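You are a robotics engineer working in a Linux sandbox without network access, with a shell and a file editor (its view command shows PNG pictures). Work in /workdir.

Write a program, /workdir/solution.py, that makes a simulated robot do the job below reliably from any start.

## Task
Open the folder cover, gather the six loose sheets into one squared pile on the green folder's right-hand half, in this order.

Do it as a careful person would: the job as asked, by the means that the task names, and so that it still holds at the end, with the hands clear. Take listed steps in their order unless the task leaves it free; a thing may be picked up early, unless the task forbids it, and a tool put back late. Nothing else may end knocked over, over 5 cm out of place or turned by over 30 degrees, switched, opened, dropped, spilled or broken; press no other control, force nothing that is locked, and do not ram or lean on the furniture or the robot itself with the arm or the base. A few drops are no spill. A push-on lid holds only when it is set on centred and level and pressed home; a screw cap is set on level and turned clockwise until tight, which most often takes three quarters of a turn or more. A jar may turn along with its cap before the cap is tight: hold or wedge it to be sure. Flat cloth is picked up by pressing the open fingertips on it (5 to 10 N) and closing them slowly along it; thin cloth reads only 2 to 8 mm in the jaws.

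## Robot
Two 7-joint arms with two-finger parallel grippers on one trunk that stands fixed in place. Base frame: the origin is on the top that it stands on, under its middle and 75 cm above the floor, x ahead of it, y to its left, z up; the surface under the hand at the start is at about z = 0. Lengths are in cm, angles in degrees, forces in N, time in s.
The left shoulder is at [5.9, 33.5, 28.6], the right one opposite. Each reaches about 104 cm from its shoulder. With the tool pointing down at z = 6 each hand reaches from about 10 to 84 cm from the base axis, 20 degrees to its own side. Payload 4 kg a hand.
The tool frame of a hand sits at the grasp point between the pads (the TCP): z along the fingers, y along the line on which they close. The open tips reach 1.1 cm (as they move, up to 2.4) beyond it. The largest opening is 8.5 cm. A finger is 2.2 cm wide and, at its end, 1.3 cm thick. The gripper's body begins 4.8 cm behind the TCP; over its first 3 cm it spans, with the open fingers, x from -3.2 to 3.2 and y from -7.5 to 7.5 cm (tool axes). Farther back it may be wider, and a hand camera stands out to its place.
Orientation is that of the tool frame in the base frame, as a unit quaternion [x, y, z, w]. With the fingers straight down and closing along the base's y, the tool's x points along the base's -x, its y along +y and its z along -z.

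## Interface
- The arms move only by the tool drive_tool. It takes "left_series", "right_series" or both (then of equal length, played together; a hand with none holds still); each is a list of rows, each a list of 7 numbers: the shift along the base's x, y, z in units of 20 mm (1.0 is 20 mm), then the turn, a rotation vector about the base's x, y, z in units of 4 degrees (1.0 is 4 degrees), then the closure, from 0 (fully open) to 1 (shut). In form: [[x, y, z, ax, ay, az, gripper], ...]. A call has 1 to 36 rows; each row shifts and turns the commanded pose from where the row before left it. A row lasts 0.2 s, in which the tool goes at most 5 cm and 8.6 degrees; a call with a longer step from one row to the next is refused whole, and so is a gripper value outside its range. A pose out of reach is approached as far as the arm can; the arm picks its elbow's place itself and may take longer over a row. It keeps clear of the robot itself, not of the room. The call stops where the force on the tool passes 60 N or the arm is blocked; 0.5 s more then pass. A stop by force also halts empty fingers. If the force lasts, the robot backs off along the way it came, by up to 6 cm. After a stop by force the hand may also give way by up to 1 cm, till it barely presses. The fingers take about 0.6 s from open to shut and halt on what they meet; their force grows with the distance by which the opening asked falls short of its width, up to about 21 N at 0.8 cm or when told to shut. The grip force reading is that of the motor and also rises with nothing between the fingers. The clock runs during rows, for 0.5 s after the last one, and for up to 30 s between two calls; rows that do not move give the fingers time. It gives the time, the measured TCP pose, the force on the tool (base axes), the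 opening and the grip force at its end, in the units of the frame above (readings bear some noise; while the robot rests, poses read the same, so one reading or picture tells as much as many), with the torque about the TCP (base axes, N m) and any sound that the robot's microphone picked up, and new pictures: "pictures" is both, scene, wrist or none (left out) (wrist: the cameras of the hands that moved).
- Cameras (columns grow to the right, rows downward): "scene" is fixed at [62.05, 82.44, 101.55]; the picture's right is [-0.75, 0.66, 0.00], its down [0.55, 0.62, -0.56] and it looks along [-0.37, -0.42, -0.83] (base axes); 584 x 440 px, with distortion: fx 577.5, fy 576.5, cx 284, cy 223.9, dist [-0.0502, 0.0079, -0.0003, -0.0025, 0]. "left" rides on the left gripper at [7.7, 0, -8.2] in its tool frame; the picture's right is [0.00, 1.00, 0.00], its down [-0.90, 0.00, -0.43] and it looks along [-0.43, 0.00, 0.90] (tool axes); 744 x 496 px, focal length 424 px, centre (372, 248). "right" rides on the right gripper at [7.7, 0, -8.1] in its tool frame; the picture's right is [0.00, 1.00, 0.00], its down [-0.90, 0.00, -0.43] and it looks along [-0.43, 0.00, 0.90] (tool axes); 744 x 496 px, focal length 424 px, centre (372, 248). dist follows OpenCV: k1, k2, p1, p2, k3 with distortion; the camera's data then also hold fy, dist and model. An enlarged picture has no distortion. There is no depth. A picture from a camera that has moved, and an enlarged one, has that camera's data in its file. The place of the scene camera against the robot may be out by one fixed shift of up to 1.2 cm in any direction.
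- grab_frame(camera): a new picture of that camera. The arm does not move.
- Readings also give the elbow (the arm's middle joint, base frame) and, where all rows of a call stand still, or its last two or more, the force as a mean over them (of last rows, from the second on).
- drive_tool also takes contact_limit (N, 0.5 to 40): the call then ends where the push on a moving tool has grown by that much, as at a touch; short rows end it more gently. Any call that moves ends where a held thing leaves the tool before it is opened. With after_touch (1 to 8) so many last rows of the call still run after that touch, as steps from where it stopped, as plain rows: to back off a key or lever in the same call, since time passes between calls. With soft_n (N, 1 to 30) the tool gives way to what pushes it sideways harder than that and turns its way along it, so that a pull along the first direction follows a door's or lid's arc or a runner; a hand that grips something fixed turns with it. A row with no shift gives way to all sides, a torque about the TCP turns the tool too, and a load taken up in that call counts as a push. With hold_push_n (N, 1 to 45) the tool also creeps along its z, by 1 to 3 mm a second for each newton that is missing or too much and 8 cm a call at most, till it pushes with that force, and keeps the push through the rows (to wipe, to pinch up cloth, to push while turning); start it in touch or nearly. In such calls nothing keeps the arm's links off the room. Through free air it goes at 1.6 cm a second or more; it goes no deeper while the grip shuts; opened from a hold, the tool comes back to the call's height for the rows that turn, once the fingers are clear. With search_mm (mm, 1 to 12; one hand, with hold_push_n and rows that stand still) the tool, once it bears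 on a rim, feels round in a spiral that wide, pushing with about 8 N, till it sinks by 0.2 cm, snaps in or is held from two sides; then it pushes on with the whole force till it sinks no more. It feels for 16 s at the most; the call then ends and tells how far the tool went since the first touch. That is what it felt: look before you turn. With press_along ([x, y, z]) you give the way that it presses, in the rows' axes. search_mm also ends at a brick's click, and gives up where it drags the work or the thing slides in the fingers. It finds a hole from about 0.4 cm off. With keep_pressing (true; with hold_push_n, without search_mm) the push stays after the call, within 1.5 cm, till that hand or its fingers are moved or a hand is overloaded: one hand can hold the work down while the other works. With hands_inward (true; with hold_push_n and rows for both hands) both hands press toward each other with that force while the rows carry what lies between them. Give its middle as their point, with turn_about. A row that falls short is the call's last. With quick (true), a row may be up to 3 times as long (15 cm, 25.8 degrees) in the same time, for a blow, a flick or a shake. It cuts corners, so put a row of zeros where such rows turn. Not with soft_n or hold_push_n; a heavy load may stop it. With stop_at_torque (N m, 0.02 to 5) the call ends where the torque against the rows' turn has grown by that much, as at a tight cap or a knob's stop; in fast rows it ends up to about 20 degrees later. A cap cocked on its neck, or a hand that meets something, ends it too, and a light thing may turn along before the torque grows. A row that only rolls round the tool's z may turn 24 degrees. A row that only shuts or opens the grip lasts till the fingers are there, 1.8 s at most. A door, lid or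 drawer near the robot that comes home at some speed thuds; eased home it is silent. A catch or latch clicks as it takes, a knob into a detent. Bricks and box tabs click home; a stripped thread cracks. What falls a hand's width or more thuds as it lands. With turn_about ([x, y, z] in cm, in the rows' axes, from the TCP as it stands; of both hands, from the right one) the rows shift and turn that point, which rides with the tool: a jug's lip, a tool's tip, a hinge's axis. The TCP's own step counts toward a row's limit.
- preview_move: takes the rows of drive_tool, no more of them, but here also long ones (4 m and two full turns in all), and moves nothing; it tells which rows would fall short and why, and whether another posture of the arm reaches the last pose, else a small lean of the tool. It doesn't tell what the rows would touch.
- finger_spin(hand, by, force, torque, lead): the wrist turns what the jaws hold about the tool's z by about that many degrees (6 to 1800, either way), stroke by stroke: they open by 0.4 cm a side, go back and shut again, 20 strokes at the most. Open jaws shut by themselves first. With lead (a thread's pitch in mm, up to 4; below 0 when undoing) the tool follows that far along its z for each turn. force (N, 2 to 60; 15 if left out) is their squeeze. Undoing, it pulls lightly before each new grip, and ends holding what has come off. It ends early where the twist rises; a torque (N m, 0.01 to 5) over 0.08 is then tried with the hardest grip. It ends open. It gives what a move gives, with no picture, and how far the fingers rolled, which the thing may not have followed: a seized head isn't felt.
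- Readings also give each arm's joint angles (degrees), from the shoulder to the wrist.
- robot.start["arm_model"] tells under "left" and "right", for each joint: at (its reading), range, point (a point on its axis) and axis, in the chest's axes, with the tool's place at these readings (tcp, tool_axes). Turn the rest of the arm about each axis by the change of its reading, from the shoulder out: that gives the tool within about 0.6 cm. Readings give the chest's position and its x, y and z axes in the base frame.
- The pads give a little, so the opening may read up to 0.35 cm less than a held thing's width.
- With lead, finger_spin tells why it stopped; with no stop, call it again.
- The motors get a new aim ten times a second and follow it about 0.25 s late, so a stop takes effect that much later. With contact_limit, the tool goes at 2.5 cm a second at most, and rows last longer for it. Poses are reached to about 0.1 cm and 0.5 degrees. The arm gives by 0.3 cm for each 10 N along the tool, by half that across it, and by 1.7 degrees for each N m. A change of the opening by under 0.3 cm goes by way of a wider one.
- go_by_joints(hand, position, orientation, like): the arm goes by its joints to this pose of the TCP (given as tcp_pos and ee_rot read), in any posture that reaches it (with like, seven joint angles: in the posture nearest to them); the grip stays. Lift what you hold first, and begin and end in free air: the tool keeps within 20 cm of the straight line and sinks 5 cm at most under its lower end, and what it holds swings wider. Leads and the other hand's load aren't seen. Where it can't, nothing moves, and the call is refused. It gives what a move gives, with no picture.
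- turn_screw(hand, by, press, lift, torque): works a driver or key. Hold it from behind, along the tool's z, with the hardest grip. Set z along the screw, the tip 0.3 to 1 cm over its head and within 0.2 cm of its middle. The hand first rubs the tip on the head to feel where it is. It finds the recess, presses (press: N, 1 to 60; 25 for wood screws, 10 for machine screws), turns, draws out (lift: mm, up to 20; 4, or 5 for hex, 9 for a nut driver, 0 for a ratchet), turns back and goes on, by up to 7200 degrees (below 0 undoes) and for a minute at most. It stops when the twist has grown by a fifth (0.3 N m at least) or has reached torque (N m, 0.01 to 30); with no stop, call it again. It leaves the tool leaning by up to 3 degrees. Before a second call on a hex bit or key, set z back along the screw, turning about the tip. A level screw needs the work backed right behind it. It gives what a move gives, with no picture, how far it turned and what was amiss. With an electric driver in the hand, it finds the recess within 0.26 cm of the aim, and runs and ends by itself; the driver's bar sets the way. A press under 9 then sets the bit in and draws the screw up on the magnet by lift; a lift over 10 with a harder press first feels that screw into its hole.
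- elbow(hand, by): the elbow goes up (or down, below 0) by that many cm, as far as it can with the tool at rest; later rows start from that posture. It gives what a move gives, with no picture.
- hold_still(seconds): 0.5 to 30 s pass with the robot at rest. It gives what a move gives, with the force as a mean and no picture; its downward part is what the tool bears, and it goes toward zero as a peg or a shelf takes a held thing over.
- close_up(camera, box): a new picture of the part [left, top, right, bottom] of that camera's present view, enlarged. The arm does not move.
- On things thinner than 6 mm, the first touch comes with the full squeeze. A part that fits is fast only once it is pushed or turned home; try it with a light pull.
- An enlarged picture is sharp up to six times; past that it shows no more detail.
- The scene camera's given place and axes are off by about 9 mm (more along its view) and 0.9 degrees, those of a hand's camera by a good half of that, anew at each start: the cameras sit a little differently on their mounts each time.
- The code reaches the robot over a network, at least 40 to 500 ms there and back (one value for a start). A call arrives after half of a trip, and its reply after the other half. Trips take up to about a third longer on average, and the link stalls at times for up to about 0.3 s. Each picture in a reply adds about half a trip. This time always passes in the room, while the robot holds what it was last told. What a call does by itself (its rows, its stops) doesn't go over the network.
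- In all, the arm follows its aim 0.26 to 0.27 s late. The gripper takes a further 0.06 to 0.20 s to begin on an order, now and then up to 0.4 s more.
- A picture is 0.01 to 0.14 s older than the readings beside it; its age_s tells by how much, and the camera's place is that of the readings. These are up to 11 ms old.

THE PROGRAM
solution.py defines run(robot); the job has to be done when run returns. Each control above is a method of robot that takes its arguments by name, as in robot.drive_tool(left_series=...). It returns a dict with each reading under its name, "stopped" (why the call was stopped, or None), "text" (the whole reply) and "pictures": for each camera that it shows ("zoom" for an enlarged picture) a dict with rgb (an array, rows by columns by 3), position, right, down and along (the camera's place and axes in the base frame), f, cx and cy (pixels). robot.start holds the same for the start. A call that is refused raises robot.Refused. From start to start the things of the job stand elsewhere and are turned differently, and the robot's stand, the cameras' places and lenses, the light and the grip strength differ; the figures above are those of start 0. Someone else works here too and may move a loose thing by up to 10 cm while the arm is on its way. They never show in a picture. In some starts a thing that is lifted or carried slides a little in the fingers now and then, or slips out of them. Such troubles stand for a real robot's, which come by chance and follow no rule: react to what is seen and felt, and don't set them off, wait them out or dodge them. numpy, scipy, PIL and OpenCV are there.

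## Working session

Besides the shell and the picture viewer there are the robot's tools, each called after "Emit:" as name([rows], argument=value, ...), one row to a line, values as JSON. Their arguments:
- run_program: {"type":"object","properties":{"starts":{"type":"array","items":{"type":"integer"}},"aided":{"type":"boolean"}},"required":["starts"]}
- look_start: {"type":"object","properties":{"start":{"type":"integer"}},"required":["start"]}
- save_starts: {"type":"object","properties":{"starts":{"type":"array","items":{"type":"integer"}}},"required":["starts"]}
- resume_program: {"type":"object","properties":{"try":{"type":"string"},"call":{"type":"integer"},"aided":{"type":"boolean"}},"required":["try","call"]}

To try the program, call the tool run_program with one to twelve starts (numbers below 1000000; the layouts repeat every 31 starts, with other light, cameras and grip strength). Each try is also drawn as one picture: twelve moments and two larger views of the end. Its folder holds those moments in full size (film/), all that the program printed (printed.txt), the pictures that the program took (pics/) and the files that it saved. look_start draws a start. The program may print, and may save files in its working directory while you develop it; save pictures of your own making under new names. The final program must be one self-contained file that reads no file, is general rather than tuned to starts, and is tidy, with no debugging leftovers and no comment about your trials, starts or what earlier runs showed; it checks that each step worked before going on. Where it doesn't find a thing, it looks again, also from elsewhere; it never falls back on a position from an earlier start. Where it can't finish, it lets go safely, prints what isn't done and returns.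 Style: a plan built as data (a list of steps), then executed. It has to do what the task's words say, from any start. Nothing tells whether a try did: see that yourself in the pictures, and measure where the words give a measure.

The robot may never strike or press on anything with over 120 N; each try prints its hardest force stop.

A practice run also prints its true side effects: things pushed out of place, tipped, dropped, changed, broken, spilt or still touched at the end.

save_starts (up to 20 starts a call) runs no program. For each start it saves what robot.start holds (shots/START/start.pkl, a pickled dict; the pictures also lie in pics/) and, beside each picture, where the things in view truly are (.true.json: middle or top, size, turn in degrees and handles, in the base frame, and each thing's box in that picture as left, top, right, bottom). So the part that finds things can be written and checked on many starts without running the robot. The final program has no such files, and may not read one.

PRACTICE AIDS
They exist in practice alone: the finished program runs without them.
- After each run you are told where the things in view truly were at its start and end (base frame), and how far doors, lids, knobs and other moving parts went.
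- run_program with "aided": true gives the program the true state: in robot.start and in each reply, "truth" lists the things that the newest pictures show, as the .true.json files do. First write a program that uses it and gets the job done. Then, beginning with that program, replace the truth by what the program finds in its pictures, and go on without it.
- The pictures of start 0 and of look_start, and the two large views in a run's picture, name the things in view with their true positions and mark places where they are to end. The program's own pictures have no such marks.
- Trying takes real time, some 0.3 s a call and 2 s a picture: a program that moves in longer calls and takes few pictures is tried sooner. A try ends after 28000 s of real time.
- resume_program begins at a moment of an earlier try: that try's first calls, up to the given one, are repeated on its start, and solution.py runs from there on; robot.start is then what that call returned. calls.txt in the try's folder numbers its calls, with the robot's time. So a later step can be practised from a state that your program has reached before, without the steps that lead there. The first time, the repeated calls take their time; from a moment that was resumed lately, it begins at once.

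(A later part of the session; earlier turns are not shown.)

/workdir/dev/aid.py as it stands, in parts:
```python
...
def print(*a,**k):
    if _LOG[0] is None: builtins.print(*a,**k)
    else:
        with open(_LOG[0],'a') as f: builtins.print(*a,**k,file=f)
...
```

```bash
cd /workdir; sed -n 1,420p solution.py
```

```text
"""Opens the folder and brings the loose sheets onto its right-hand half as one squared pile.

Paper creases in the jaws, so all is done by sliding. The sheets are pushed aside to make room, the
cover is opened with two hands, the sheets are squared between the hands, the folder is slipped under
the pile, and the pile is slid home. After each step the left hand's camera looks down on the desk.
Lengths are in cm, angles in degrees, forces in N.
"""
import re
from collections import namedtuple
from contextlib import suppress
from itertools import dropwhile, zip_longest

import cv2
import numpy as np
from scipy.optimize import least_squares
from scipy.spatial.transform import Rotation as Rot

L, R = 'left', 'right'
SIDES = ((L, 1), (R, -1))
SHOULDER = {L: np.array([6.0, 33.0, 28.6]), R: np.array([6.0, -33.0, 28.6])}
UPPER_ARM, FOREARM, HAND = 42.1, 31.4, 31.0
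FINGER = 1.1                        # half of a finger's width
HOVER = 9.0
SHEET = np.array([14.85, 10.5])     # half sizes of an A4 sheet
FOLDER = np.array([15.4, 12.25])    # half sizes of the shut folder: along the spine, across it
SPREAD = np.array([15.4, 24.2])     # and of the open one


class Trouble(Exception):
    """A move or a look did not go as planned."""


# ---------------------------------------------------------------- geometry

def unit(angle):
    return np.array([np.cos(np.radians(angle)), np.sin(np.radians(angle))])


def heading(vector):
    return float(np.degrees(np.arctan2(vector[1], vector[0])))


def wrap(angle, period=360):
    return (angle + period / 2) % period - period / 2


def length(vector):
    return float(np.linalg.norm(vector))


class Frame(namedtuple('Frame', 'centre yaw')):
    """A place on the desk. The x of a sheet or the folder runs along its long side;
    the folder's y points from its free edge to its spine."""

    @property
    def axes(self):
        return np.array([unit(self.yaw), unit(self.yaw + 90)])

    def at(self, x, y):
        return self.centre + np.array([x, y]) @ self.axes

    def local(self, points):
        return (points - self.centre) @ self.axes.T


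def orient(yaw, lean=0.0, roll=0.0):
    """Fingers down, closing across unit(yaw); the hand's camera stands out towards -unit(yaw)."""
    return Rot.from_euler('ZYX', [yaw, 180 + lean, roll], degrees=True)


def gap(grip):
    return float(np.interp(grip, [0, .25, .5, .75, 1], [8.53, 6.51, 4.39, 2.24, 0.0]))


def tip(grip):
    """How far the fingertips reach beyond the TCP."""
    return float(np.interp(grip, [0, .25, .5, .75, 1], [1.05, 1.78, 2.22, 2.42, 2.42]))


def toe(point, outward, tilt, grip, side, **more):
    """The waypoint that tilts the hand outward and puts the inner tip edge of its lower finger at this point."""
    yaw = outward - 90 * side
    offset = orient(yaw, 0, tilt * side).apply([0, side * gap(grip) / 2, tip(grip)])
    return dict(at=np.asarray(point, float) - offset, yaw=yaw, lean=0, roll=tilt * side, grip=grip, **more)


def posture(hand, place, turn):
    """Joint angles for a pose. The left elbow is uppermost. The right upper arm points across to the left,
    with the bulge of its shoulder to the rear: so it keeps away from what stands beside it."""
    mirror = np.diag([1, 1 if hand == R else -1, 1])
    tool = Rot.from_matrix(mirror @ turn.as_matrix() @ mirror)
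    wrist = mirror @ (place - SHOULDER[hand]) - tool.apply([0, 0, HAND])
    span = length(wrist)
    axis = wrist / span
    side = np.cross([0, 0, 1], axis) / length(axis[:2])
    along = min((span ** 2 + UPPER_ARM ** 2 - FOREARM ** 2) / (2 * span), UPPER_ARM)
    elbows = [axis * along + np.sqrt(UPPER_ARM ** 2 - along ** 2) * (unit(swing) @ [np.cross(axis, side), side])
              for swing in (range(81) if hand == R else [0])]
    elbow = min(elbows, key=lambda e: abs(heading(e) - 83))

    def pointing(vector):
        return [heading(vector), heading([vector[2], length(vector[:2])])]

    first = pointing(elbow)
    if elbow[:2] @ wrist[:2] < 0 and hand == L:
        first = [first[0] + 180, -first[1]]
    upper = Rot.from_euler('ZY', first, degrees=True)
    second = pointing(upper.inv().apply(wrist - elbow))
    third = ((upper * Rot.from_euler('ZY', second, degrees=True)).inv() * tool).as_euler('ZYZ', degrees=True)
    shoulder = (*first, -second[0]) if hand == L else (first[0] - 180, -first[1], max(-second[0], 20) - 180)
    return [float(wrap(q)) for q in (*shoulder, second[1], -third[0], third[1], 180 - third[2])]


def overreach(spots):
    """How far these places lie beyond those that the right hand gets to with its upper arm pointing left."""
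    out = spots - SHOULDER[R][:2]
    return np.maximum(out @ unit(-7) - 28, np.linalg.norm(out, axis=1) - 70).clip(0)


# ---------------------------------------------------------------- the arms

class Arms:
    """Turns waypoints into rows. A waypoint is a dict with any of: at (place), by (shift), z, yaw,
    lean, roll, grip, and rows (the least number of rows to spend on it)."""

    FIELDS = dict(z=2, yaw=3, lean=4, roll=5, grip=6)

    def __init__(self, robot):
        self.robot = robot
        self.last = robot.hold_still(seconds=0.5)
        self.aim = {hand: np.zeros(7) for hand in (L, R)}
        self.resync(L, R)

    def place(self, hand):
        return np.array(self.last[hand + '_tcp_pos'], float)

    def turn(self, hand):
        return Rot.from_quat(self.last[hand + '_ee_rot'])

    def force(self, hand):
        return np.array(self.last[hand + '_contact_force'], float)

    def resync(self, *hands):
        for hand in hands:
            yaw, lean, roll = (self.turn(hand) * orient(0).inv()).as_euler('ZYX', degrees=True)
            self.aim[hand][:6] = [*self.place(hand), yaw, lean, -roll]

    def target(self, now, point):
        new = now.copy()
        at, by = point.get('at', ()), point.get('by', ())
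        new[:len(at)] = at
        new[:len(by)] += by
        for name, index in self.FIELDS.items():
            new[index] = point.get(name, new[index])
        new[3] = now[3] + wrap(new[3] - now[3])
        return new

    def poses(self, ways):
        """One pose for each row and hand, such that the hands pass their waypoints together."""
        poses = {hand: [self.aim[hand]] for hand in ways}
        for points in zip_longest(*ways.values(), fillvalue={}):
            goals = {hand: self.target(poses[hand][-1], point) for hand, point in zip(ways, points)}
            steps = [goals[hand] - poses[hand][-1] for hand in ways]
            count = max([point.get('rows', 1) for point in points]
                        + [max(length(step[:3]) / 4, length(step[3:6]) / 8) for step in steps])
            for hand in ways:
                poses[hand] += list(np.linspace(poses[hand][-1], goals[hand], int(np.ceil(count)) + 1)[1:])
        return {hand: np.array(way) for hand, way in poses.items()}

    @staticmethod
    def rows(poses):
        spins = [(orient(*b[3:6]) * orient(*a[3:6]).inv()).as_rotvec(degrees=True) for a, b in zip(poses, poses[1:])]
        return np.c_[np.diff(poses[:, :3], axis=0) / 2, np.array(spins) / 4, poses[1:, 6].clip(0, 1)].tolist()

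    def move(self, ways, **options):
        """Plays each hand's list of waypoints."""
        poses, push = self.poses(ways), options.get('hold_push_n')
        for _ in range(20):
            self.last = self.robot.drive_tool(
                **{hand + '_series': self.rows(way[:37]) for hand, way in poses.items()}, **options)
            stopped = self.last['stopped'] or ''
            brushed = re.search(r'row (\d+).*held thing left', stopped)
            short = [float(cm) for cm in re.findall(r'short by ([\d.]+) cm', self.last['text'])]
            for hand, way in poses.items():
                rest = way[min(int(brushed[1]) if brushed else 36, len(way) - 1):]
                self.aim[hand] = rest[0].copy()
                if stopped or short:
                    self.resync(hand)
                    self.aim[hand][3] = rest[0, 3] + wrap(self.aim[hand][3] - rest[0, 3])
                elif push:
                    self.aim[hand][2] = self.place(hand)[2] - 0.03 * push
                if push:
                    rest[:, 2] += self.aim[hand][2] - rest[0, 2]
                if brushed:     # paper that slips off a finger ends the call: take up the way again
                    rest = np.vstack([np.linspace(self.aim[hand], rest[0], 3), rest[1:]])
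                poses[hand] = np.vstack([self.aim[hand], rest[1:]])
            if stopped and not brushed:
                raise Trouble(stopped)
            if max(short, default=0) > 1.5:
                raise Trouble('a place is out of reach')
            if all(len(way) == 1 for way in poses.values()):
                return
        raise Trouble('a move keeps being stopped')

    def slide(self, force, ways):
        """Plays the waypoints while the hands bear down with this force."""
        self.move(ways, hold_push_n=force, press_along=[0, 0, -1])

    def hold(self, hand, force):
        """The hand keeps bearing down while the other one works."""
        self.move({hand: [dict(rows=2)]}, hold_push_n=force, keep_pressing=True)

    def rise(self):
        self.resync(L, R)
        low = {hand: [dict(z=HOVER)] for hand in (L, R) if self.aim[hand][2] < HOVER - 0.5}
        if low:
            self.move(low)

    def swing(self, hand, point):
        """Goes to the waypoint by the joints, arriving with the elbow where it is clear of the room."""
        new = self.target(self.aim[hand], point)
        turn = orient(*new[3:6])
        self.last = self.robot.go_by_joints(hand=hand, position=new[:3].tolist(), orientation=turn.as_quat().tolist(),
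                                            like=posture(hand, new[:3], turn))
        self.resync(hand)

    def glide(self, point):
        """Takes the left hand to the waypoint in a line, turning it the way round that its last joint allows."""
        now = self.aim[L]
        new = self.target(now, point)
        slack = [heading(pose[:2] - SHOULDER[L][:2]) - 180 for pose in (now, new)]
        wound = slack[0] - self.last['left_joint angles'][6]
        new[3] = now[3] + slack[1] + wrap(new[3] - slack[1]) - wound - wrap(now[3] - wound)
        self.move({L: [dict(at=pose[:3], yaw=pose[3], lean=pose[4], roll=pose[5], grip=pose[6])
                       for pose in np.linspace(now, new, 4)[1:]]})


# ---------------------------------------------------------------- seeing

UNKNOWN, DESK, PAPER, GREEN = range(4)
CELL, ORIGIN, CELLS = 0.125, np.array([0.0, -50.0]), (600, 1280)


def grown(mask, size):
    return cv2.dilate(mask.astype(np.uint8), cv2.getStructuringElement(cv2.MORPH_ELLIPSE, (int(size) | 1,) * 2)) > 0


def shrunk(mask, size):
    return ~grown(~mask, size)


def opened(mask, size):
    return grown(shrunk(mask, size), size)


def linked(mask, seeds):
    """The pieces of the mask that hold a seed."""
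    pieces = cv2.connectedComponents(mask.astype(np.uint8))[1]
    return np.isin(pieces, np.unique(pieces[mask & seeds]))


def large(mask, least=np.inf):
    """The pieces of the mask that have at least this area; with none given, its largest piece."""
    pieces = cv2.connectedComponents(mask.astype(np.uint8))[1]
    areas = np.bincount(pieces.ravel(), mask.ravel())
    return mask & (areas >= (least if least < np.inf else areas.max()))[pieces]


def blurred(image, sigma):
    return cv2.GaussianBlur(image.astype(np.float32), (0, 0), sigma)


def places(mask):
    return np.argwhere(mask) * CELL + ORIGIN


def patch(frame, xs, ys, step):
    """A grid of places between these limits of the frame's x and y."""
    return frame.centre + np.dstack(np.meshgrid(np.arange(*xs, step), np.arange(*ys, step), indexing='ij')) @ frame.axes


def classify(colour):
    """Labels the pixels of a white-balanced picture. White paper is a little bluer than the desk."""
    red, green, blue = np.log(colour).transpose(2, 0, 1)
    lit, greenness = green > -0.8, green - (red + blue) / 2
    greenish = (greenness > 0.2) & (green > red + 0.05)
    plain = lit & ~greenish
    inner = shrunk(plain, 5)
    smooth = large(opened(inner & (blurred(abs(green - blurred(green, 3)), 4) < 0.02), 13), 1500)
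    if not smooth.any():
        return np.full(lit.shape, UNKNOWN, np.uint8)
    blueness = blurred((blue - (red + green) / 2) * inner, 2) / (blurred(inner, 2) + 1e-6)
    tints = blueness[smooth]
    paper = blueness > np.median(tints[tints < np.percentile(tints, 15) + 0.04]) + 0.038
    folder = linked(lit & greenish, shrunk(lit & (greenness > 0.45), 5))
    plain &= grown(smooth, 31)
    plain &= large(grown(plain | folder, 7))
    return np.select([folder, plain & paper, plain], [GREEN, PAPER, DESK], UNKNOWN).astype(np.uint8)


def box(mask):
    """The frame and the half size of the smallest rectangle around the mask."""
    points = places(mask)
    centre, _, angle = cv2.minAreaRect(points.astype(np.float32))
    frame = Frame(np.array(centre), wrap(angle, 90))
    return frame, abs(frame.local(points)).max(axis=0)


def fit_outline(points, guess, half, give, turns=(0, 90)):
    """Lays a rectangle of this half size, give or take, on edge points, passing over those that
    belong to something else. Gives its frame and its half size as seen."""
    limits = np.array([np.inf, np.inf, np.inf, give, give])

    def misfit(p):
        return np.r_[(abs(Frame(p[:2], p[2]).local(points)) - half - p[3:]).max(axis=1), p[3:]]

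    fits = []
    for turn in turns:
        p = np.array([*guess.centre, guess.yaw + turn, 0, 0])
        for spread in (1.5, 0.5, 0.2):
            fit = least_squares(misfit, p, loss='cauchy', f_scale=spread, x_scale=[1, 1, 4, 1, 1], bounds=(-limits, limits))
            p = fit.x
        fits.append(fit)
    p = min(fits, key=lambda fit: fit.cost).x
    return Frame(p[:2], wrap(p[2], 180)), half + p[3:]


class View:
    """One picture from above, and what it shows on a grid over the desk."""

    def __init__(self, picture, scale, offset):
        self.picture, self.scale, self.offset = picture, scale, offset.copy()
        self.y = picture['position'][1]
        colour = blurred(picture['rgb'], 0.7) + 2
        self.colour = colour / np.median(colour[colour[..., 1] >= np.percentile(colour[..., 1], 70)], axis=0)
        self.labels = classify(self.colour)
        grid = np.indices(CELLS).transpose(1, 2, 0) * CELL + ORIGIN
        chart = self.sample(self.labels, grid)
        self.paper = large(opened((chart == PAPER) & (grid[..., 0] > 11.5), 7), 80 / CELL ** 2)
        self.green = chart == GREEN
        self.desk = opened(chart == DESK, 5)

    def sample(self, image, spots, method=cv2.INTER_NEAREST):
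        """The image's values at a grid of places on the desk."""
        camera = self.picture
        rays = np.dstack([spots - self.offset, np.full(spots.shape[:2], 0.3)]) - camera['position']
        zoom = camera['f'] * self.scale / np.maximum(rays @ camera['along'], 1)
        columns, rows = camera['cx'] + zoom * (rays @ camera['right']), camera['cy'] + zoom * (rays @ camera['down'])
        return cv2.remap(image, columns.astype(np.float32), rows.astype(np.float32), method)

    def share(self, label, frame, xs, ys):
        return (self.sample(self.labels, patch(frame, xs, ys, 0.1)) == label).mean()

    def sharpness(self, corner):
        """The green area that rounding would take off this corner (a frame that points into the folder)."""
        greenness = self.colour[..., 1] - (self.colour[..., 0] + self.colour[..., 2]) / 2
        values = self.sample(greenness, patch(corner, (-1.5, 3.5), (-1.5, 3.5), 0.04), cv2.INTER_CUBIC)
        green = values > np.median(values[50:, 50:]) / 2
        return (green & ~opened(green, 41))[:60, :60].sum() * 0.04 ** 2

    def folder(self, was_open=False):
        """The frame of the folder's lower half, whether the cover is open, and the folder's size as seen
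        over its true size. A shut folder has sharp corners at its spine and round ones at its free edge."""
        body = self.green & linked(grown(self.green | self.paper, 4 / CELL), self.green & grown(self.desk, 5))
        edge = places(body & ~shrunk(body, 3) & grown(self.desk, 5))
        if len(edge) < 100:
            raise Trouble('the outline of the folder is not to be seen')
        frame, half = box(body)
        if was_open or half[1] > (FOLDER[0] + SPREAD[1]) / 2:       # sheets may hide all but the cover, on the left
            whole, _ = fit_outline(edge, Frame(frame.at(0, half[1] - SPREAD[1]), frame.yaw), SPREAD, 0.15, turns=[0])
            return Frame(whole.at(0, FOLDER[1] - SPREAD[1]), whole.yaw), True, 1.0
        frame, half = fit_outline(edge, frame, FOLDER, 0.6)
        vote = sum(y * np.clip(self.sharpness(Frame(frame.at(*half * (x, y)), frame.yaw + turn)) - 0.07, -0.05, 0.05)
                   for x, y, turn in ((-1, -1, 0), (1, -1, 90), (1, 1, 180), (-1, 1, 270)))
        return Frame(frame.centre, wrap(frame.yaw + 180 * (vote < 0))), False, half.sum() / FOLDER.sum()

    def pile(self):
        """The frame of the paper, taken as one pile, and how far any of it sticks out of a sheet's outline."""
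        edge = places(self.paper & ~shrunk(self.paper, 3))
        frame, _ = fit_outline(edge[::2], box(self.paper)[0], SHEET, 0.6)
        return frame, abs(np.percentile(abs(frame.local(edge)), 99, axis=0) - SHEET).max()


class Eyes:
    """Finds the sheets and the folder, each from straight above, with the left hand's camera."""

    def __init__(self, arms):
        self.arms = arms
        self.scale, self.offset = 1.0, np.zeros(2)      # corrections for the way the camera sits
        self.expected = dict(paper=5.0, green=45.0)     # the y at which to look first
        self.views, self.open = [], False

    def view(self, y):
        for view in self.views:
            if abs(view.y - y) <= 8:
                return view
        station = dict(at=[42.7, y, 45], yaw=-180, lean=15, roll=0, grip=0)
        if not self.views:
            self.arms.swing(L, station)
        self.arms.glide(station)
        self.views.append(View(self.arms.robot.grab_frame(camera=L)['pictures'][L], self.scale, self.offset))
        return self.views[-1]

    def find(self, kind):
        """A view from over this kind of thing; it is sought where it was last, then elsewhere."""
        for y in (self.expected[kind], 20, 60):
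            for _ in range(3):
                view = self.view(y)
                ys = places(getattr(view, kind))[:, 1]
                if len(ys) * CELL ** 2 < 100:
                    break
                y = np.clip(min((ys.min() + ys.max()) / 2, ys.min() + 20 if kind == 'green' else np.inf), 3, 66)
                if abs(view.y - y) <= 8:
                    self.expected[kind] = y
                    return view
        raise Trouble('no %s is to be seen' % dict(paper='sheet', green='folder')[kind])

    def look(self):
        self.views = []
        size = self.measure()
```

```bash
cd /workdir; sed -n 420,900p solution.py
```

```text
        size = self.measure()
        self.scale *= size ** 0.7

    def correct(self, error):
        self.offset -= error
        self.views = [View(view.picture, view.scale, self.offset) for view in self.views]
        self.measure()

    def measure(self):
        order = sorted(self.expected, key=lambda kind: abs(self.expected[kind] - self.arms.place(L)[1]))
        found = {kind: self.find(kind) for kind in order}
        self.over_paper = found['paper']
        self.paper = places(self.over_paper.paper)
        self.pile, self.overhang = self.over_paper.pile()
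        near = abs(found['green'].y - self.over_paper.y) < 20 and self.over_paper.green.sum() > 0.8 * found['green'].green.sum()
        self.folder, self.open, size = (self.over_paper if near else found['green']).folder(self.open)
        desk = found['green'].desk
        self.desk_end = places(desk & (desk.sum(axis=0) * CELL > 15))[:, 1].max(initial=0)
        return size


# ---------------------------------------------------------------- the job

X, Y = 0, 90            # the two directions in which the sheets are gathered
SLANT = 14.0            # of the folder against the pile, so that one corner of it meets the pile first
INSET = 4.3             # of that corner from the pile's end
MARGIN = 2.0            # left between a landing finger and an edge that was seen
ON_COVER = (3, 15.5)    # where the left hand takes the open folder
HOME = (0, -0.4)        # the pile's place on the folder, clear of the spine
NEAREST = 13.0          # the least x of paper behind which the right hand can still stand


class Job:
    def __init__(self, robot):
        self.arms = Arms(robot)
        self.eyes = Eyes(self.arms)
        self.pile_spot = self.right_limit = self.fenced = None

    @property
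    def folder_spot(self):
        """Opening the cover takes a little off the folder's slant."""
        return Frame(self.pile_spot + [1.4, 34], SLANT + 2.5 * (not self.eyes.open))

    # ---- moves that all steps share

    def withdraw(self):
        """Lifts both hands off the desk and takes the right one out of the way."""
        arms = self.arms
        arms.rise()
        for yaw in (-135, -90):     # the right arm takes up its working posture high over the desk
            if arms.last['right_joint angles'][1] > 0 or arms.last['right_joint angles'][5] < 0:
                with suppress(arms.robot.Refused):
                    arms.swing(R, dict(at=[34, 0, 38], yaw=yaw, lean=0, roll=0))
        if length(arms.place(R) - [14, 0, 18]) > 1:
            arms.swing(R, dict(at=[14, 0, 18], yaw=180, lean=0, roll=0))

    def look(self):
        self.withdraw()
        self.eyes.look()
        if self.fenced is not None and self.is_pile() and length(self.eyes.pile.centre - self.fenced) < 2:
            self.eyes.correct(self.eyes.pile.centre - self.fenced)      # the fences tell where the pile truly is
        self.fenced = None
        if self.pile_spot is None:
            low, high = self.span(Y)
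            self.pile_spot = np.array([32, np.clip((low + high) / 2 - 3, 5, 11)])
            self.right_limit = min(low + 6, self.pile_spot[1] - 17)

    def land(self, spots, surface, force=4):
        """Sets the open fingertips of each hand down at its (place, yaw, lean) and lets them bear on the surface."""
        arms, z = self.arms, tip(0) + surface
        poses = {hand: dict(at=[*place, HOVER], yaw=yaw, lean=lean, roll=0, grip=0) for hand, (place, yaw, lean) in spots.items()}
        if L in poses:
            arms.glide(poses[L])
        if R in poses:
            arms.swing(R, poses[R])
        arms.move({hand: [dict(pose, z=6)] for hand, pose in poses.items()})
        arms.move({hand: [dict(z=z + 0.5)] for hand in poses}, contact_limit=15)
        arms.slide(force, {hand: [dict(rows=6)] for hand in poses})

    def glide_rows(self, hand, goal, step):
        """The number of rows that take the hand to the goal in steps of this length."""
        return int(length(goal - self.arms.place(hand)[:2]) / step) + 3

    # ---- measures of the heap

    def span(self, axis):
        along = self.eyes.paper @ unit(axis)
        return along.min(), along.max()

    def extent(self, axis):
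        """The middle of the heap, and its half length along the axis in the lane where the fences stand."""
        points = Frame(np.zeros(2), axis).local(self.eyes.paper)
        across = (points[:, 1].min() + points[:, 1].max()) / 2
        lane = points[abs(points[:, 1] - across) < 7.5, 0]
        return Frame(np.zeros(2), axis).at((lane.min() + lane.max()) / 2, across), np.ptp(lane) / 2

    def paper_spots(self, axis):
        """The places where both fingertips, set across the axis, land well on paper."""
        kernel = np.ones([int(size / CELL) for size in ((5.5, 13) if axis == X else (13, 5.5))], np.uint8)
        spots = places(cv2.erode(self.eyes.over_paper.paper.astype(np.uint8), kernel))
        if not len(spots):
            raise Trouble('no sheet lies free to be pressed on')
        return spots

    def paper_end(self, axis, side, hand=None):
        spots = self.paper_spots(axis)
        aside = abs((spots - self.extent(axis)[0]) @ unit(axis + 90))
        return spots[np.argmax(side * spots @ unit(axis) - 0.4 * aside - 3 * overreach(spots) * (hand == R))]

    def paper_near(self, point):
        """The nearest place where the right hand can press on paper."""
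        spots = self.paper_spots(Y)
        return spots[np.argmin(np.linalg.norm(spots - point, axis=1) + 3 * overreach(spots))]

    def clearance(self, folder):
        """How far the nearest paper lies from the lower half of a folder at this place."""
        return (abs(folder.local(self.eyes.paper)) - FOLDER).max(axis=1).min()

    # ---- making room: the sheets are slid over one another with fingertips pressed on them

    def within_reach(self):
        return self.span(Y)[0] >= self.right_limit

    def fetch(self):
        spot = self.paper_end(Y, -1)
        hand = L if length(spot - SHOULDER[L][:2]) < 68 else R
        self.land({hand: (spot, -90, 0)}, surface=0.2)
        inward = np.clip(min(spot[0] - self.pile_spot[0] - 6, self.span(X)[0] - NEAREST - 4), 0, 10)
        self.arms.slide(3, {hand: [dict(by=[-inward, 11], rows=12)]})

    def is_heaped(self):
        low, high = self.span(Y)
        return high - low < 44 and low > self.pile_spot[1] - 20

    def heap(self):
        ends = {hand: self.paper_end(Y, side, hand) for hand, side in SIDES}
        self.land({hand: (end, -90, 0) for hand, end in ends.items()}, surface=0.2)
        near = ends[R] + [0, np.clip(self.pile_spot[1] - 12 - ends[R][1], 0, 12)]
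        far = [ends[L][0], min(near[1] + 27, ends[L][1])]
        self.arms.slide(3, {R: [dict(at=near, rows=22)], L: [dict(at=far)]})

    def near_end_is_free(self):
        centre, half = self.extent(X)
        return centre[0] - half > NEAREST

    def draw_out(self):
        self.land({R: (self.paper_end(X, -1, R), 180, 0)}, surface=0.2, force=6)
        self.arms.slide(6, {R: [dict(by=[5, 0], rows=8), {}]})

    def ends_are_free(self):
        centre, half = self.extent(X)
        beyond = (half + MARGIN, half + MARGIN + 2 * FINGER + 1.5)
        return self.near_end_is_free() and self.eyes.over_paper.share(UNKNOWN, Frame(centre, X), beyond, (-7, 7)) < 0.01

    def draw_in(self):
        """The left hand draws the far sheets in, while the right one stands at the near end to stop the others."""
        centre, half = self.extent(X)
        near, far = centre - [half + MARGIN + FINGER, 0], self.paper_end(X, 1)
        self.land({L: (far, 0, 0), R: (near, 180, -2)}, surface=0.1, force=5)
        near[0] = max(min(near[0], far[0] - 37), NEAREST + 1)
        self.arms.slide(5, {L: [dict(by=[np.clip(near[0] + 31.5 - far[0], -10, 0), 0], rows=14)], R: [dict(at=near)]})

    # ---- moving the folder

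    def steer_folder(self, goal, anchor=None):
        """Slides the shut folder to the goal. On the way the hand stirs it round: a sliding thing is easily turned.
        Meanwhile the right hand holds the sheets down at the anchor."""
        centre, by = self.eyes.folder.centre, wrap(goal.yaw - self.eyes.folder.yaw)
        out = centre - SHOULDER[L][:2]
        offset = out / length(out) * np.clip(26.5 - length(out), 0, 9)      # the hand cannot come closer to its shoulder
        if length(offset) > 3 or abs(by) <= 3:
            by = 0
        by += np.sign(by) * min(6, 2 + abs(by) / 10)
        yaw = -150 - by / 2
        self.land({L: (centre + offset, yaw, 0)}, surface=0.5, force=10)
        if anchor is not None:
            self.land({R: (anchor, -90, 0)}, surface=0.2)
            self.arms.hold(R, 15)
        way = []
        if by:
            via = np.array([31.5, max(47, self.span(Y)[1] + 24.5)])
            count = int(abs(by) / 1.8) + 6
            way.append(dict(at=via, rows=self.glide_rows(L, via, 1.5)))
            way += [dict(at=via + [1.5, 3.5] * unit(45 * i), yaw=yaw + by * i / count) for i in range(count + 1)]
            centre = via
        way.append(dict(at=goal.centre + Frame(0, by).at(*offset), rows=int(length(goal.centre - centre) / 1.5) + 3))
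        self.arms.slide(10, {L: way})

    def take_cover(self):
        self.land({L: (self.eyes.folder.at(*ON_COVER), self.eyes.folder.yaw - 90, 0)}, surface=0.5, force=8)

    @staticmethod
    def cover_at(folder, rows):
        return dict(at=folder.at(*ON_COVER), yaw=folder.yaw - 90, rows=rows)

    def steer_open_folder(self, goal):
        """Slides the open folder to the goal, and stirs it there till it has followed the hand's turn."""
        goal = Frame(goal.centre, goal.yaw + np.clip(wrap(goal.yaw - self.eyes.folder.yaw), -1, 1))
        stir = [self.cover_at(Frame(goal.centre + [2, 1] * unit(45 * i), goal.yaw), 2) for i in range(13)]
        self.take_cover()
        self.arms.slide(10, {L: [self.cover_at(goal, 16), *stir, self.cover_at(goal, 4), {}]})

    def shortfall(self):
        """How much farther to the left the folder has to lie for a hand to stand between it and the sheets."""
        folder = self.eyes.folder
        return self.span(Y)[1] + MARGIN + 2 * FINGER + 1 - folder.centre[1] + FOLDER @ abs(folder.axes[:, 1])

    def folder_is_aside(self):
        return self.shortfall() <= (1.5 if self.eyes.open else 0)

    def push_folder_aside(self):
        folder = self.eyes.folder
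        room = self.eyes.desk_end - (ON_COVER[1] + 3 if self.eyes.open else 9) - folder.centre[1]
        goal = Frame(folder.centre + [0, min(self.shortfall() + 1.5, room)], folder.yaw)
        if self.eyes.open:
            self.steer_open_folder(goal)
        else:
            self.steer_folder(goal, anchor=self.paper_near(folder.centre + [4, -26]))

    def folder_is_placed(self):
        folder, spot = self.eyes.folder, self.folder_spot
        return length(folder.at(*-FOLDER) - spot.at(*-FOLDER)) < 2.2 and abs(wrap(folder.yaw - spot.yaw)) < 5

    def place_folder(self):
        (self.steer_open_folder if self.eyes.open else self.steer_folder)(self.folder_spot)

    # ---- the cover

    def cover_is_open(self):
        return self.eyes.open

    def open_cover(self):
        """The left hand stands behind the spine. A finger of the right hand catches the cover's edge and raises
        the cover; the left hand takes it over between its fingers and lays it down."""
        arms, folder = self.arms, self.eyes.folder
        along, out, outward = folder.axes[0], -folder.axes[1], folder.yaw - 90
        hinge = folder.at(0, FOLDER[1])
        grip, near, far = 0.5, -11, 5

        def arc(offset, radius, angle):
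            return np.array([*(hinge + along * offset + out * radius * unit(angle)[0]), 0.3 + radius * unit(angle)[1]])

        def lifter(point, tilt, **more):
            return toe(point, outward, tilt, grip, 1, **more)

        def receiver(radius, angle, opening):
            return dict(at=arc(far, radius, angle), yaw=outward - 90, grip=opening, roll=np.interp(angle, [70, 90, 150], [20, 0, -22]))

        edge = folder.at(near, -FOLDER[1] - MARGIN)
        self.land({L: (folder.at(near + 8, FOLDER[1] + MARGIN + FINGER), outward, 0)}, surface=0, force=5)
        arms.swing(R, lifter([*edge, HOVER - 2], 10))
        arms.hold(L, 5)
        arms.move({R: [lifter([*edge, 0.8], 10, rows=4), lifter([*edge, 0.3], 10, rows=2)]})
        arms.slide(2, {R: [dict(rows=5), dict(by=-out * (2 * MARGIN + 0.5), rows=20), dict(rows=2)]})
        arms.move({R: [dict(by=[*(-out * 0.1), 1.0], rows=6), dict(rows=2)]})
        arms.resync(L)
        if arms.force(R)[:2] @ out < 1.5:
            arms.move({L: [dict(by=[*-out, 3])], R: [dict(by=[*(out * 2), 3])]})
            raise Trouble('the finger did not catch the cover')
        touch = arms.place(R) + arms.turn(R).apply([0, gap(grip) / 2, tip(grip)])
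        hinge = hinge + out * ((touch[:2] - hinge) @ out - 23.95)
        for angle, radius, tilt in ((3, 23.55, 16), (5, 23.35, 23), (10, 23.0, 31), (18, 22.6, 36)):
            arms.move({R: [lifter(arc(near, radius, angle), tilt, rows=4)]})
        arms.resync(L)
        arms.move({L: [dict(by=[*-out, 3]), dict(at=[*(hinge - out * 6 + along * far), 20]),
                       dict(at=[*(hinge - out * 2 + along * far), 34], yaw=outward - 90, grip=0.3)]})
        arms.move({R: [lifter(arc(near, 22.2, angle), 32 + angle / 5) for angle in range(25, 71, 5)]})
        arms.move({L: [receiver(31, 70, 0.3), receiver(23.5, 70, 0.3), receiver(23.5, 70, 0.55), dict(rows=2)]})
        arms.move({R: [dict(by=[*(out * 3.5), 3.5]), dict(by=[*(out * 15), 0], roll=15)]})
        arms.move({L: [receiver(23.5, angle, 0.55) for angle in range(75, 156, 5)]
                   + [toe(arc(far, 22.8, angle), outward + 180, 22, 0.55, -1) for angle in (163, 168, 172, 175, 177, 178.5)]})
        arms.move({L: [dict(by=-out * 1.8, rows=6), dict(by=[0, 0, 6], roll=-10), dict(z=12, roll=0), dict(at=hinge)]})

    # ---- squaring: the hands stand on the desk as two fences and push the edges of the sheets

    def squeeze(self, centre, axis, stages, force=12):
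        """Takes both fences through stages of (half their distance, grip, rows)."""
        ways, before = {L: [{}], R: [{}]}, self.arms.aim[L][6]
        for half, grip, rows in stages:
            for hand, side in SIDES:
                ways[hand].append(dict(at=centre + side * unit(axis) * (half + FINGER), by=[0, 0, tip(grip) - tip(before)],
                                       grip=grip, rows=rows))
            before = grip
        self.arms.slide(force, ways)

    def stroke(self, centre, axis, size, slack):
        """The fingers of both fences part along a circle, which turns each sheet to within slack degrees of square."""
        grips = np.linspace(0.7, 0, 9)
        spreads = np.array([gap(grip) / 2 + 0.8 for grip in grips])
        radius = np.hypot((size + spreads[-1] * unit(slack)[1]) / unit(slack)[0] - 0.15, spreads[-1])
        halves = np.sqrt(radius ** 2 - spreads ** 2)
        self.squeeze(centre, axis, [(halves[0] + 0.5, 0, 3)], force=4)
        self.arms.move({hand: [dict(z=tip(grips[0]) + 0.3, rows=2), dict(grip=grips[0], rows=3), dict(rows=2)] for hand in (L, R)})
        self.squeeze(centre, axis, [(halves[0] + 0.5, grips[0], 5), *zip(halves, grips, [1] * 9), (halves[-1], 0, 2)])

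    def align(self, axis, play, slacks=(), extent=None, beyond=0):
        """Closes the fences till each is play away from a squared pile's edge. Gives the middle between them."""
        size = SHEET[0 if axis == X else 1]
        centre, half = extent or self.extent(axis)
        self.land({hand: (centre + side * unit(axis) * (half + MARGIN + FINGER), axis + 90 - 90 * side, -2) for hand, side in SIDES},
                  surface=0, force=6)
        leeway = 3 + half - size
        shift = np.clip((self.pile_spot - centre) @ unit(axis) + beyond, -leeway, leeway)
        centre, closed = centre + unit(axis) * shift, min(half, size + play)
        self.squeeze(centre, axis, [(closed, 0, int((half + MARGIN - closed + abs(shift)) / 0.7) + 2), (closed, 0, 2)])
        for slack in slacks:
            self.stroke(centre, axis, size, slack)
        self.arms.slide(4, {hand: [dict(by=side * unit(axis), rows=4)] for hand, side in SIDES})
        self.arms.move({L: [dict(z=4), dict(by=unit(axis) * 5, z=HOVER)], R: [dict(z=4), dict(z=HOVER)]})
        return centre

    def is_narrow(self):
        return self.span(Y)[0] > self.pile_spot[1] - 17 and self.clearance(self.folder_spot) > 2.8

    def narrow(self):
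        self.align(Y, 2.5)

    def is_short(self):
        return self.extent(X)[1] < SHEET[0] + 2.7

    def shorten(self):
        self.align(X, 1.8, beyond=2.5)

    def is_straight(self):
        return np.ptp(self.span(Y)) < 2 * SHEET[1] + 2.8

    def straighten(self):
        self.align(Y, 2.5, slacks=(12, 5, 1))

    def can_square(self):
        return self.is_straight() and self.ends_are_free()

    def is_square(self):
        return self.eyes.overhang < 0.38 and abs(self.eyes.pile.yaw) < 3

    def is_pile(self):
        return self.eyes.overhang < 0.75

    def square(self):
        centre = self.align(X, -0.6)
        centre = self.align(Y, 1.0, slacks=(0,), extent=(centre, SHEET[1] + 1.0))
        self.fenced = self.align(X, -0.4, extent=(centre, SHEET[0]))

    # ---- onto the folder

    def overlap(self):
        """How far the folder's leading corner reaches under the pile; 0 if it lies on top of it."""
        eyes = self.eyes
        corner = Frame(eyes.folder.at(*-FOLDER), eyes.folder.yaw)
        x, y = eyes.pile.local(corner.centre)
        hidden = eyes.over_paper.share(GREEN, corner, (0.4, 2), (0.1, 0.5)) < 0.3
        return SHEET[1] - y if hidden and abs(x) < SHEET[0] + 3 else 0

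    def corner_is_under(self):
        return self.overlap() > 1.0

    def can_enter(self):
        return self.is_pile() and self.eyes.folder.centre[1] < self.folder_spot.centre[1] + 5 and 7 < self.eyes.folder.yaw < 22

    def enter(self):
        """The left hand holds the pile's middle and the right one pushes its end, so that this end arches.
        The arch is slid over the corner of the folder and let down on it."""
        pile, folder = self.eyes.pile, self.eyes.folder
        depth = np.clip(11.5 * np.tan(np.radians(folder.yaw - pile.yaw)), 2, 3.2)
        goal = Frame(Frame(folder.at(*-FOLDER), pile.yaw).at(SHEET[0] - INSET, -SHEET[1]), pile.yaw)
        end = -SHEET[0] - FINGER

        def hands(y, push, rows):
            return {L: [dict(at=goal.at(3, y), rows=rows), {}], R: [dict(at=goal.at(end + push, y))]}

        self.land({L: (pile.at(3, 0), pile.yaw + 180, 0), R: (pile.at(end - 1.3, 0), pile.yaw + 180, -2)}, surface=0.3, force=5)
        self.arms.slide(5, hands(-1.5, -1.3, self.glide_rows(L, goal.at(3, -1.5), 0.7)))
        self.arms.slide(10, hands(-1.5, 1.6, 10))
        self.arms.slide(6, hands(depth, 1.6, 9))
        self.arms.slide(6, hands(depth, -1.0, 8))

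    def folder_is_under(self):
        return self.overlap() > 13

    def slip_under(self):
        """The right hand holds the pile's far edge down on the desk while the left one slides the folder under it."""
        pile, folder = self.eyes.pile, self.eyes.folder
        start, end = folder.at(*-FOLDER), pile.at(INSET - SHEET[0], -6.5)
        way = []
        for share, turned in ((0.2, 0), (0.45, 0.3), (0.7, 0.65), (1, 1)):
            corner = Frame(start + (end - start) * share, folder.yaw + (pile.yaw - folder.yaw) * turned)
            way.append(self.cover_at(Frame(corner.at(*FOLDER), corner.yaw), 6))
        self.take_cover()
        self.land({R: (pile.at(-3, 1.4 - SHEET[1]), pile.yaw - 90, 0)}, surface=0.3, force=8)
        self.arms.hold(R, 10)
        self.arms.slide(10, {L: way + [{}]})

    def misplacement(self):
        return self.eyes.folder.local(self.eyes.pile.centre) - HOME, wrap(self.eyes.pile.yaw - self.eyes.folder.yaw)

    def is_home(self):
        (x, y), turn = self.misplacement()
        return self.is_pile() and abs(x) < 0.35 and abs(y) < 0.8 and abs(turn) < 1.2

    def slide_home(self):
        """The left hand holds the folder and the right one slides the pile: first towards the spine, then along it,
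        so that the pile meets the folder's turned-up corner from its low side."""
        pile, folder, grab = self.eyes.pile, self.eyes.folder, np.array([-2, -2.5])
        x, y = self.misplacement()[0]
        self.take_cover()
        self.arms.hold(L, 12)
        self.land({R: (pile.at(*grab), pile.yaw - 90, 0)}, surface=0.55)
        way = [folder.at(*grab + HOME + [along, 0]) for along in (x, -np.clip(x, -0.25, 0.25))]     # the pile lags a little
        self.arms.slide(4, {R: [dict(rows=2), dict(at=way[0], yaw=folder.yaw - 90, rows=int(abs(y) / 0.6) + 4),
                                dict(at=way[1], rows=int(abs(x) / 0.6) + 3), {}]})

    # ---- going back

    def is_apart(self):
        return not self.eyes.open or self.clearance(self.eyes.folder) > 0.5

    def part(self):
        """Takes the sheets back to their place on the desk and the open folder to its own."""
        middle = self.eyes.paper.mean(axis=0)
        self.take_cover()
        self.land({R: (self.paper_near(middle), -90, 0)}, surface=0.55)
        self.arms.slide(5, {R: [dict(by=self.pile_spot - middle)], L: [self.cover_at(self.folder_spot, 24)]})


# ---------------------------------------------------------------- the plan

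Step = namedtuple('Step', 'name action done tries needs', defaults=[None])

PLAN = [
    Step('draw the farthest sheets in', Job.fetch, Job.within_reach, 3),
    Step('push the sheets out of the way', Job.heap, Job.is_heaped, 3),
    Step('slide the folder clear of the sheets', Job.push_folder_aside, Job.folder_is_aside, 3),
    Step('clear a place for the folder', Job.narrow, Job.is_narrow, 3, Job.folder_is_aside),
    Step('turn the folder between the hands', Job.place_folder, Job.folder_is_placed, 7, Job.is_narrow),
    Step('open the cover', Job.open_cover, Job.cover_is_open, 3, Job.folder_is_placed),
    Step('draw the sheets away from the robot', Job.draw_out, Job.near_end_is_free, 3),
    Step('draw the sheets away from the things behind them', Job.draw_in, Job.ends_are_free, 3, Job.near_end_is_free),
    Step('push the ends of the sheets together', Job.shorten, Job.is_short, 3, Job.ends_are_free),
    Step('keep the folder clear of the sheets', Job.push_folder_aside, Job.folder_is_aside, 3),
    Step('turn the sheets straight', Job.straighten, Job.is_straight, 3, Job.folder_is_aside),
    Step('keep the sheets away from the robot', Job.draw_out, Job.near_end_is_free, 3),
    Step('square the pile', Job.square, Job.is_square, 3, Job.can_square),
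    Step('set the open folder beside the pile', Job.place_folder, Job.folder_is_placed, 3),
    Step("bring the pile over the folder's corner", Job.enter, Job.corner_is_under, 3, Job.can_enter),
    Step('slip the folder under the pile', Job.slip_under, Job.folder_is_under, 2, Job.is_pile),
    Step("slide the pile to the middle of the folder's right-hand half", Job.slide_home, Job.is_home, 5, Job.is_pile),
]
RETREAT = [Step('take the sheets off the folder to begin anew', Job.part, Job.is_apart, 3)]


def perform(job, step):
    """Repeats the step's action until a look shows that it has worked."""
    for _ in range(step.tries):
        if step.done(job) or (step.needs and not step.needs(job)):
            break
        print('Step:', step.name)
        try:
            step.action(job)
        except (Trouble, job.arms.robot.Refused) as trouble:
            print('Trouble:', trouble)
        job.look()
    return step.done(job)


def run(robot):
    job, left = Job(robot), PLAN
    try:
        job.look()
        for steps in (PLAN, RETREAT + PLAN, RETREAT + PLAN):
            left = list(dropwhile(lambda step: perform(job, step), steps))
            if not left:
                print("Done: the cover is open and the squared pile lies on the folder's right-hand half.")
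                return
            print('Did not work:', left[0].name)
    except (Trouble, robot.Refused) as trouble:
        print('Trouble:', trouble)
        with suppress(Trouble, robot.Refused):
            job.arms.rise()
    print('Not done:', '; '.join(step.name for step in left))
```

```bash
cd /workdir; ls runs/042_start351 runs/042_start351/film; cat runs/042_start351/printed.txt | tail -30
```

```text
runs/042_start351:
calls.txt
film
film.png
pics
printed.txt
solution.py

runs/042_start351/film:
00_0s.png
01_48s.png
02_81s.png
03_117s.png
04_151s.png
05_200s.png
06_246s.png
07_312s.png
08_398s.png
09_501s.png
10_591s.png
11_714s.png
Step: draw the farthest sheets in
Step: push the sheets out of the way
Step: slide the folder clear of the sheets
Step: clear a place for the folder
Step: turn the folder between the hands
Step: open the cover
Step: push the ends of the sheets together
Step: turn the sheets straight
Step: turn the sheets straight
Step: square the pile
Step: bring the pile over the folder's corner
Step: slip the folder under the pile
Step: slide the pile to the middle of the folder's right-hand half
Done: the cover is open and the squared pile lies on the folder's right-hand half.
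```

View /workdir/runs/042_start351/film.png

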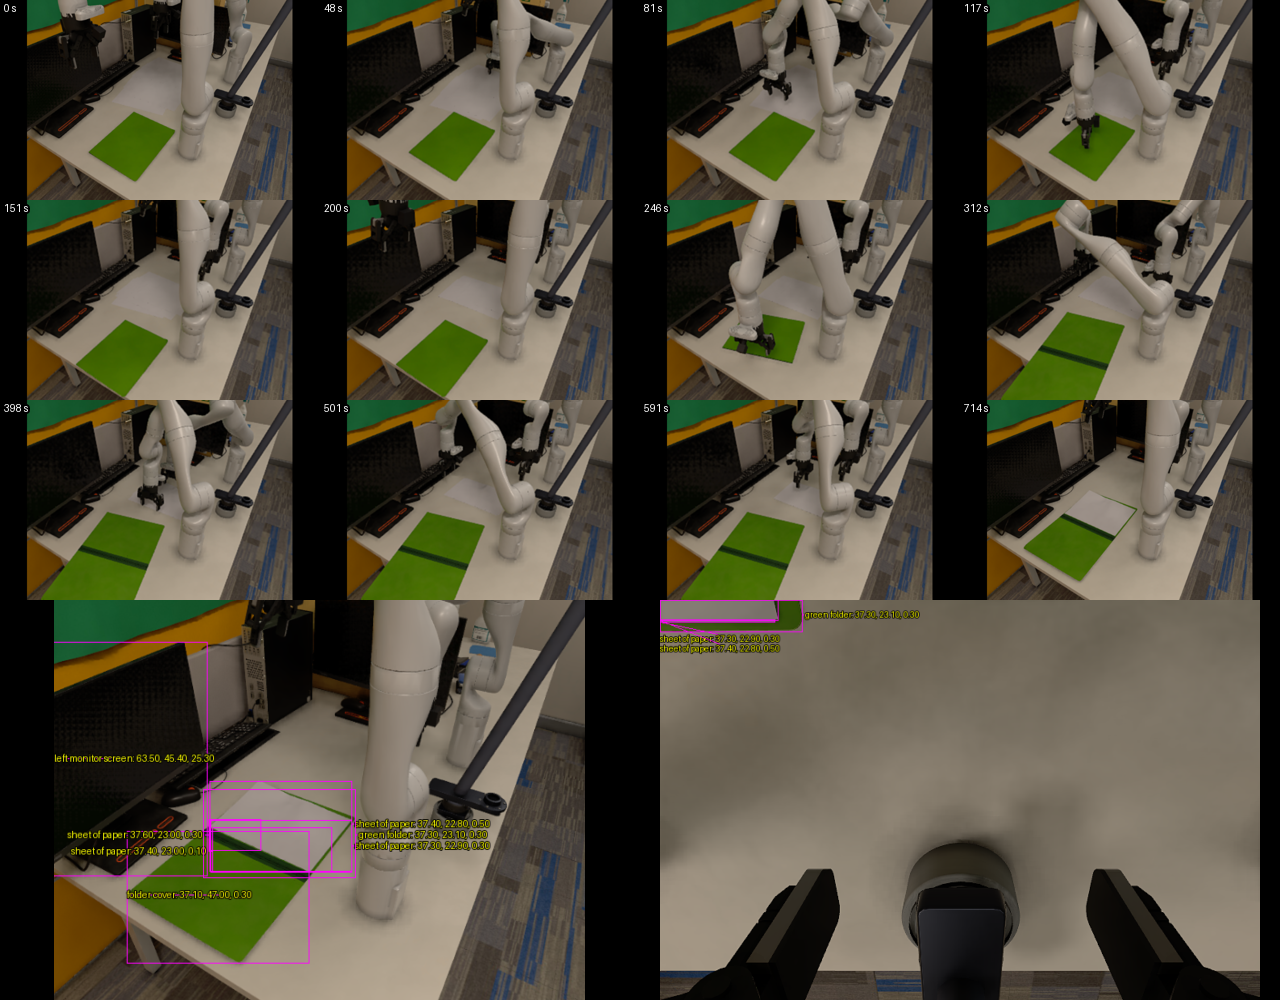

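```bash
cd /workdir; ls runs/042_start351/pics | tail -8; tail -5 runs/042_start351/calls.txt | cut -c1-200; python - <<'E'
import glob,cv2,numpy as np
ims=[]
for d in sorted(glob.glob('runs/042_start*')):
    p=sorted(glob.glob(d+'/pics/*left.png'))[-1]
    im=cv2.imread(p); cv2.putText(im,d[-3:],(10,30),0,1,(0,0,255),2); ims.append(im)
print(len(ims))
ims=ims+[np.zeros_like(ims[0])]*2
g=np.vstack([np.hstack(ims[i:i+3]) for i in range(0,12,3)])
cv2.imwrite('dev/ends042.png',cv2.resize(g,None,fx=0.8,fy=0.8,interpolation=cv2.INTER_AREA))
E
```

```text
276_left.json
276_left.png
278_left.json
278_left.png
294_left.json
294_left.png
296_left.json
296_left.png
252 710.2 s go_by_joints
253 711.5 s drive_tool
254 711.6 s grab_frame
255 713.7 s drive_tool
256 713.8 s grab_frame
10
```

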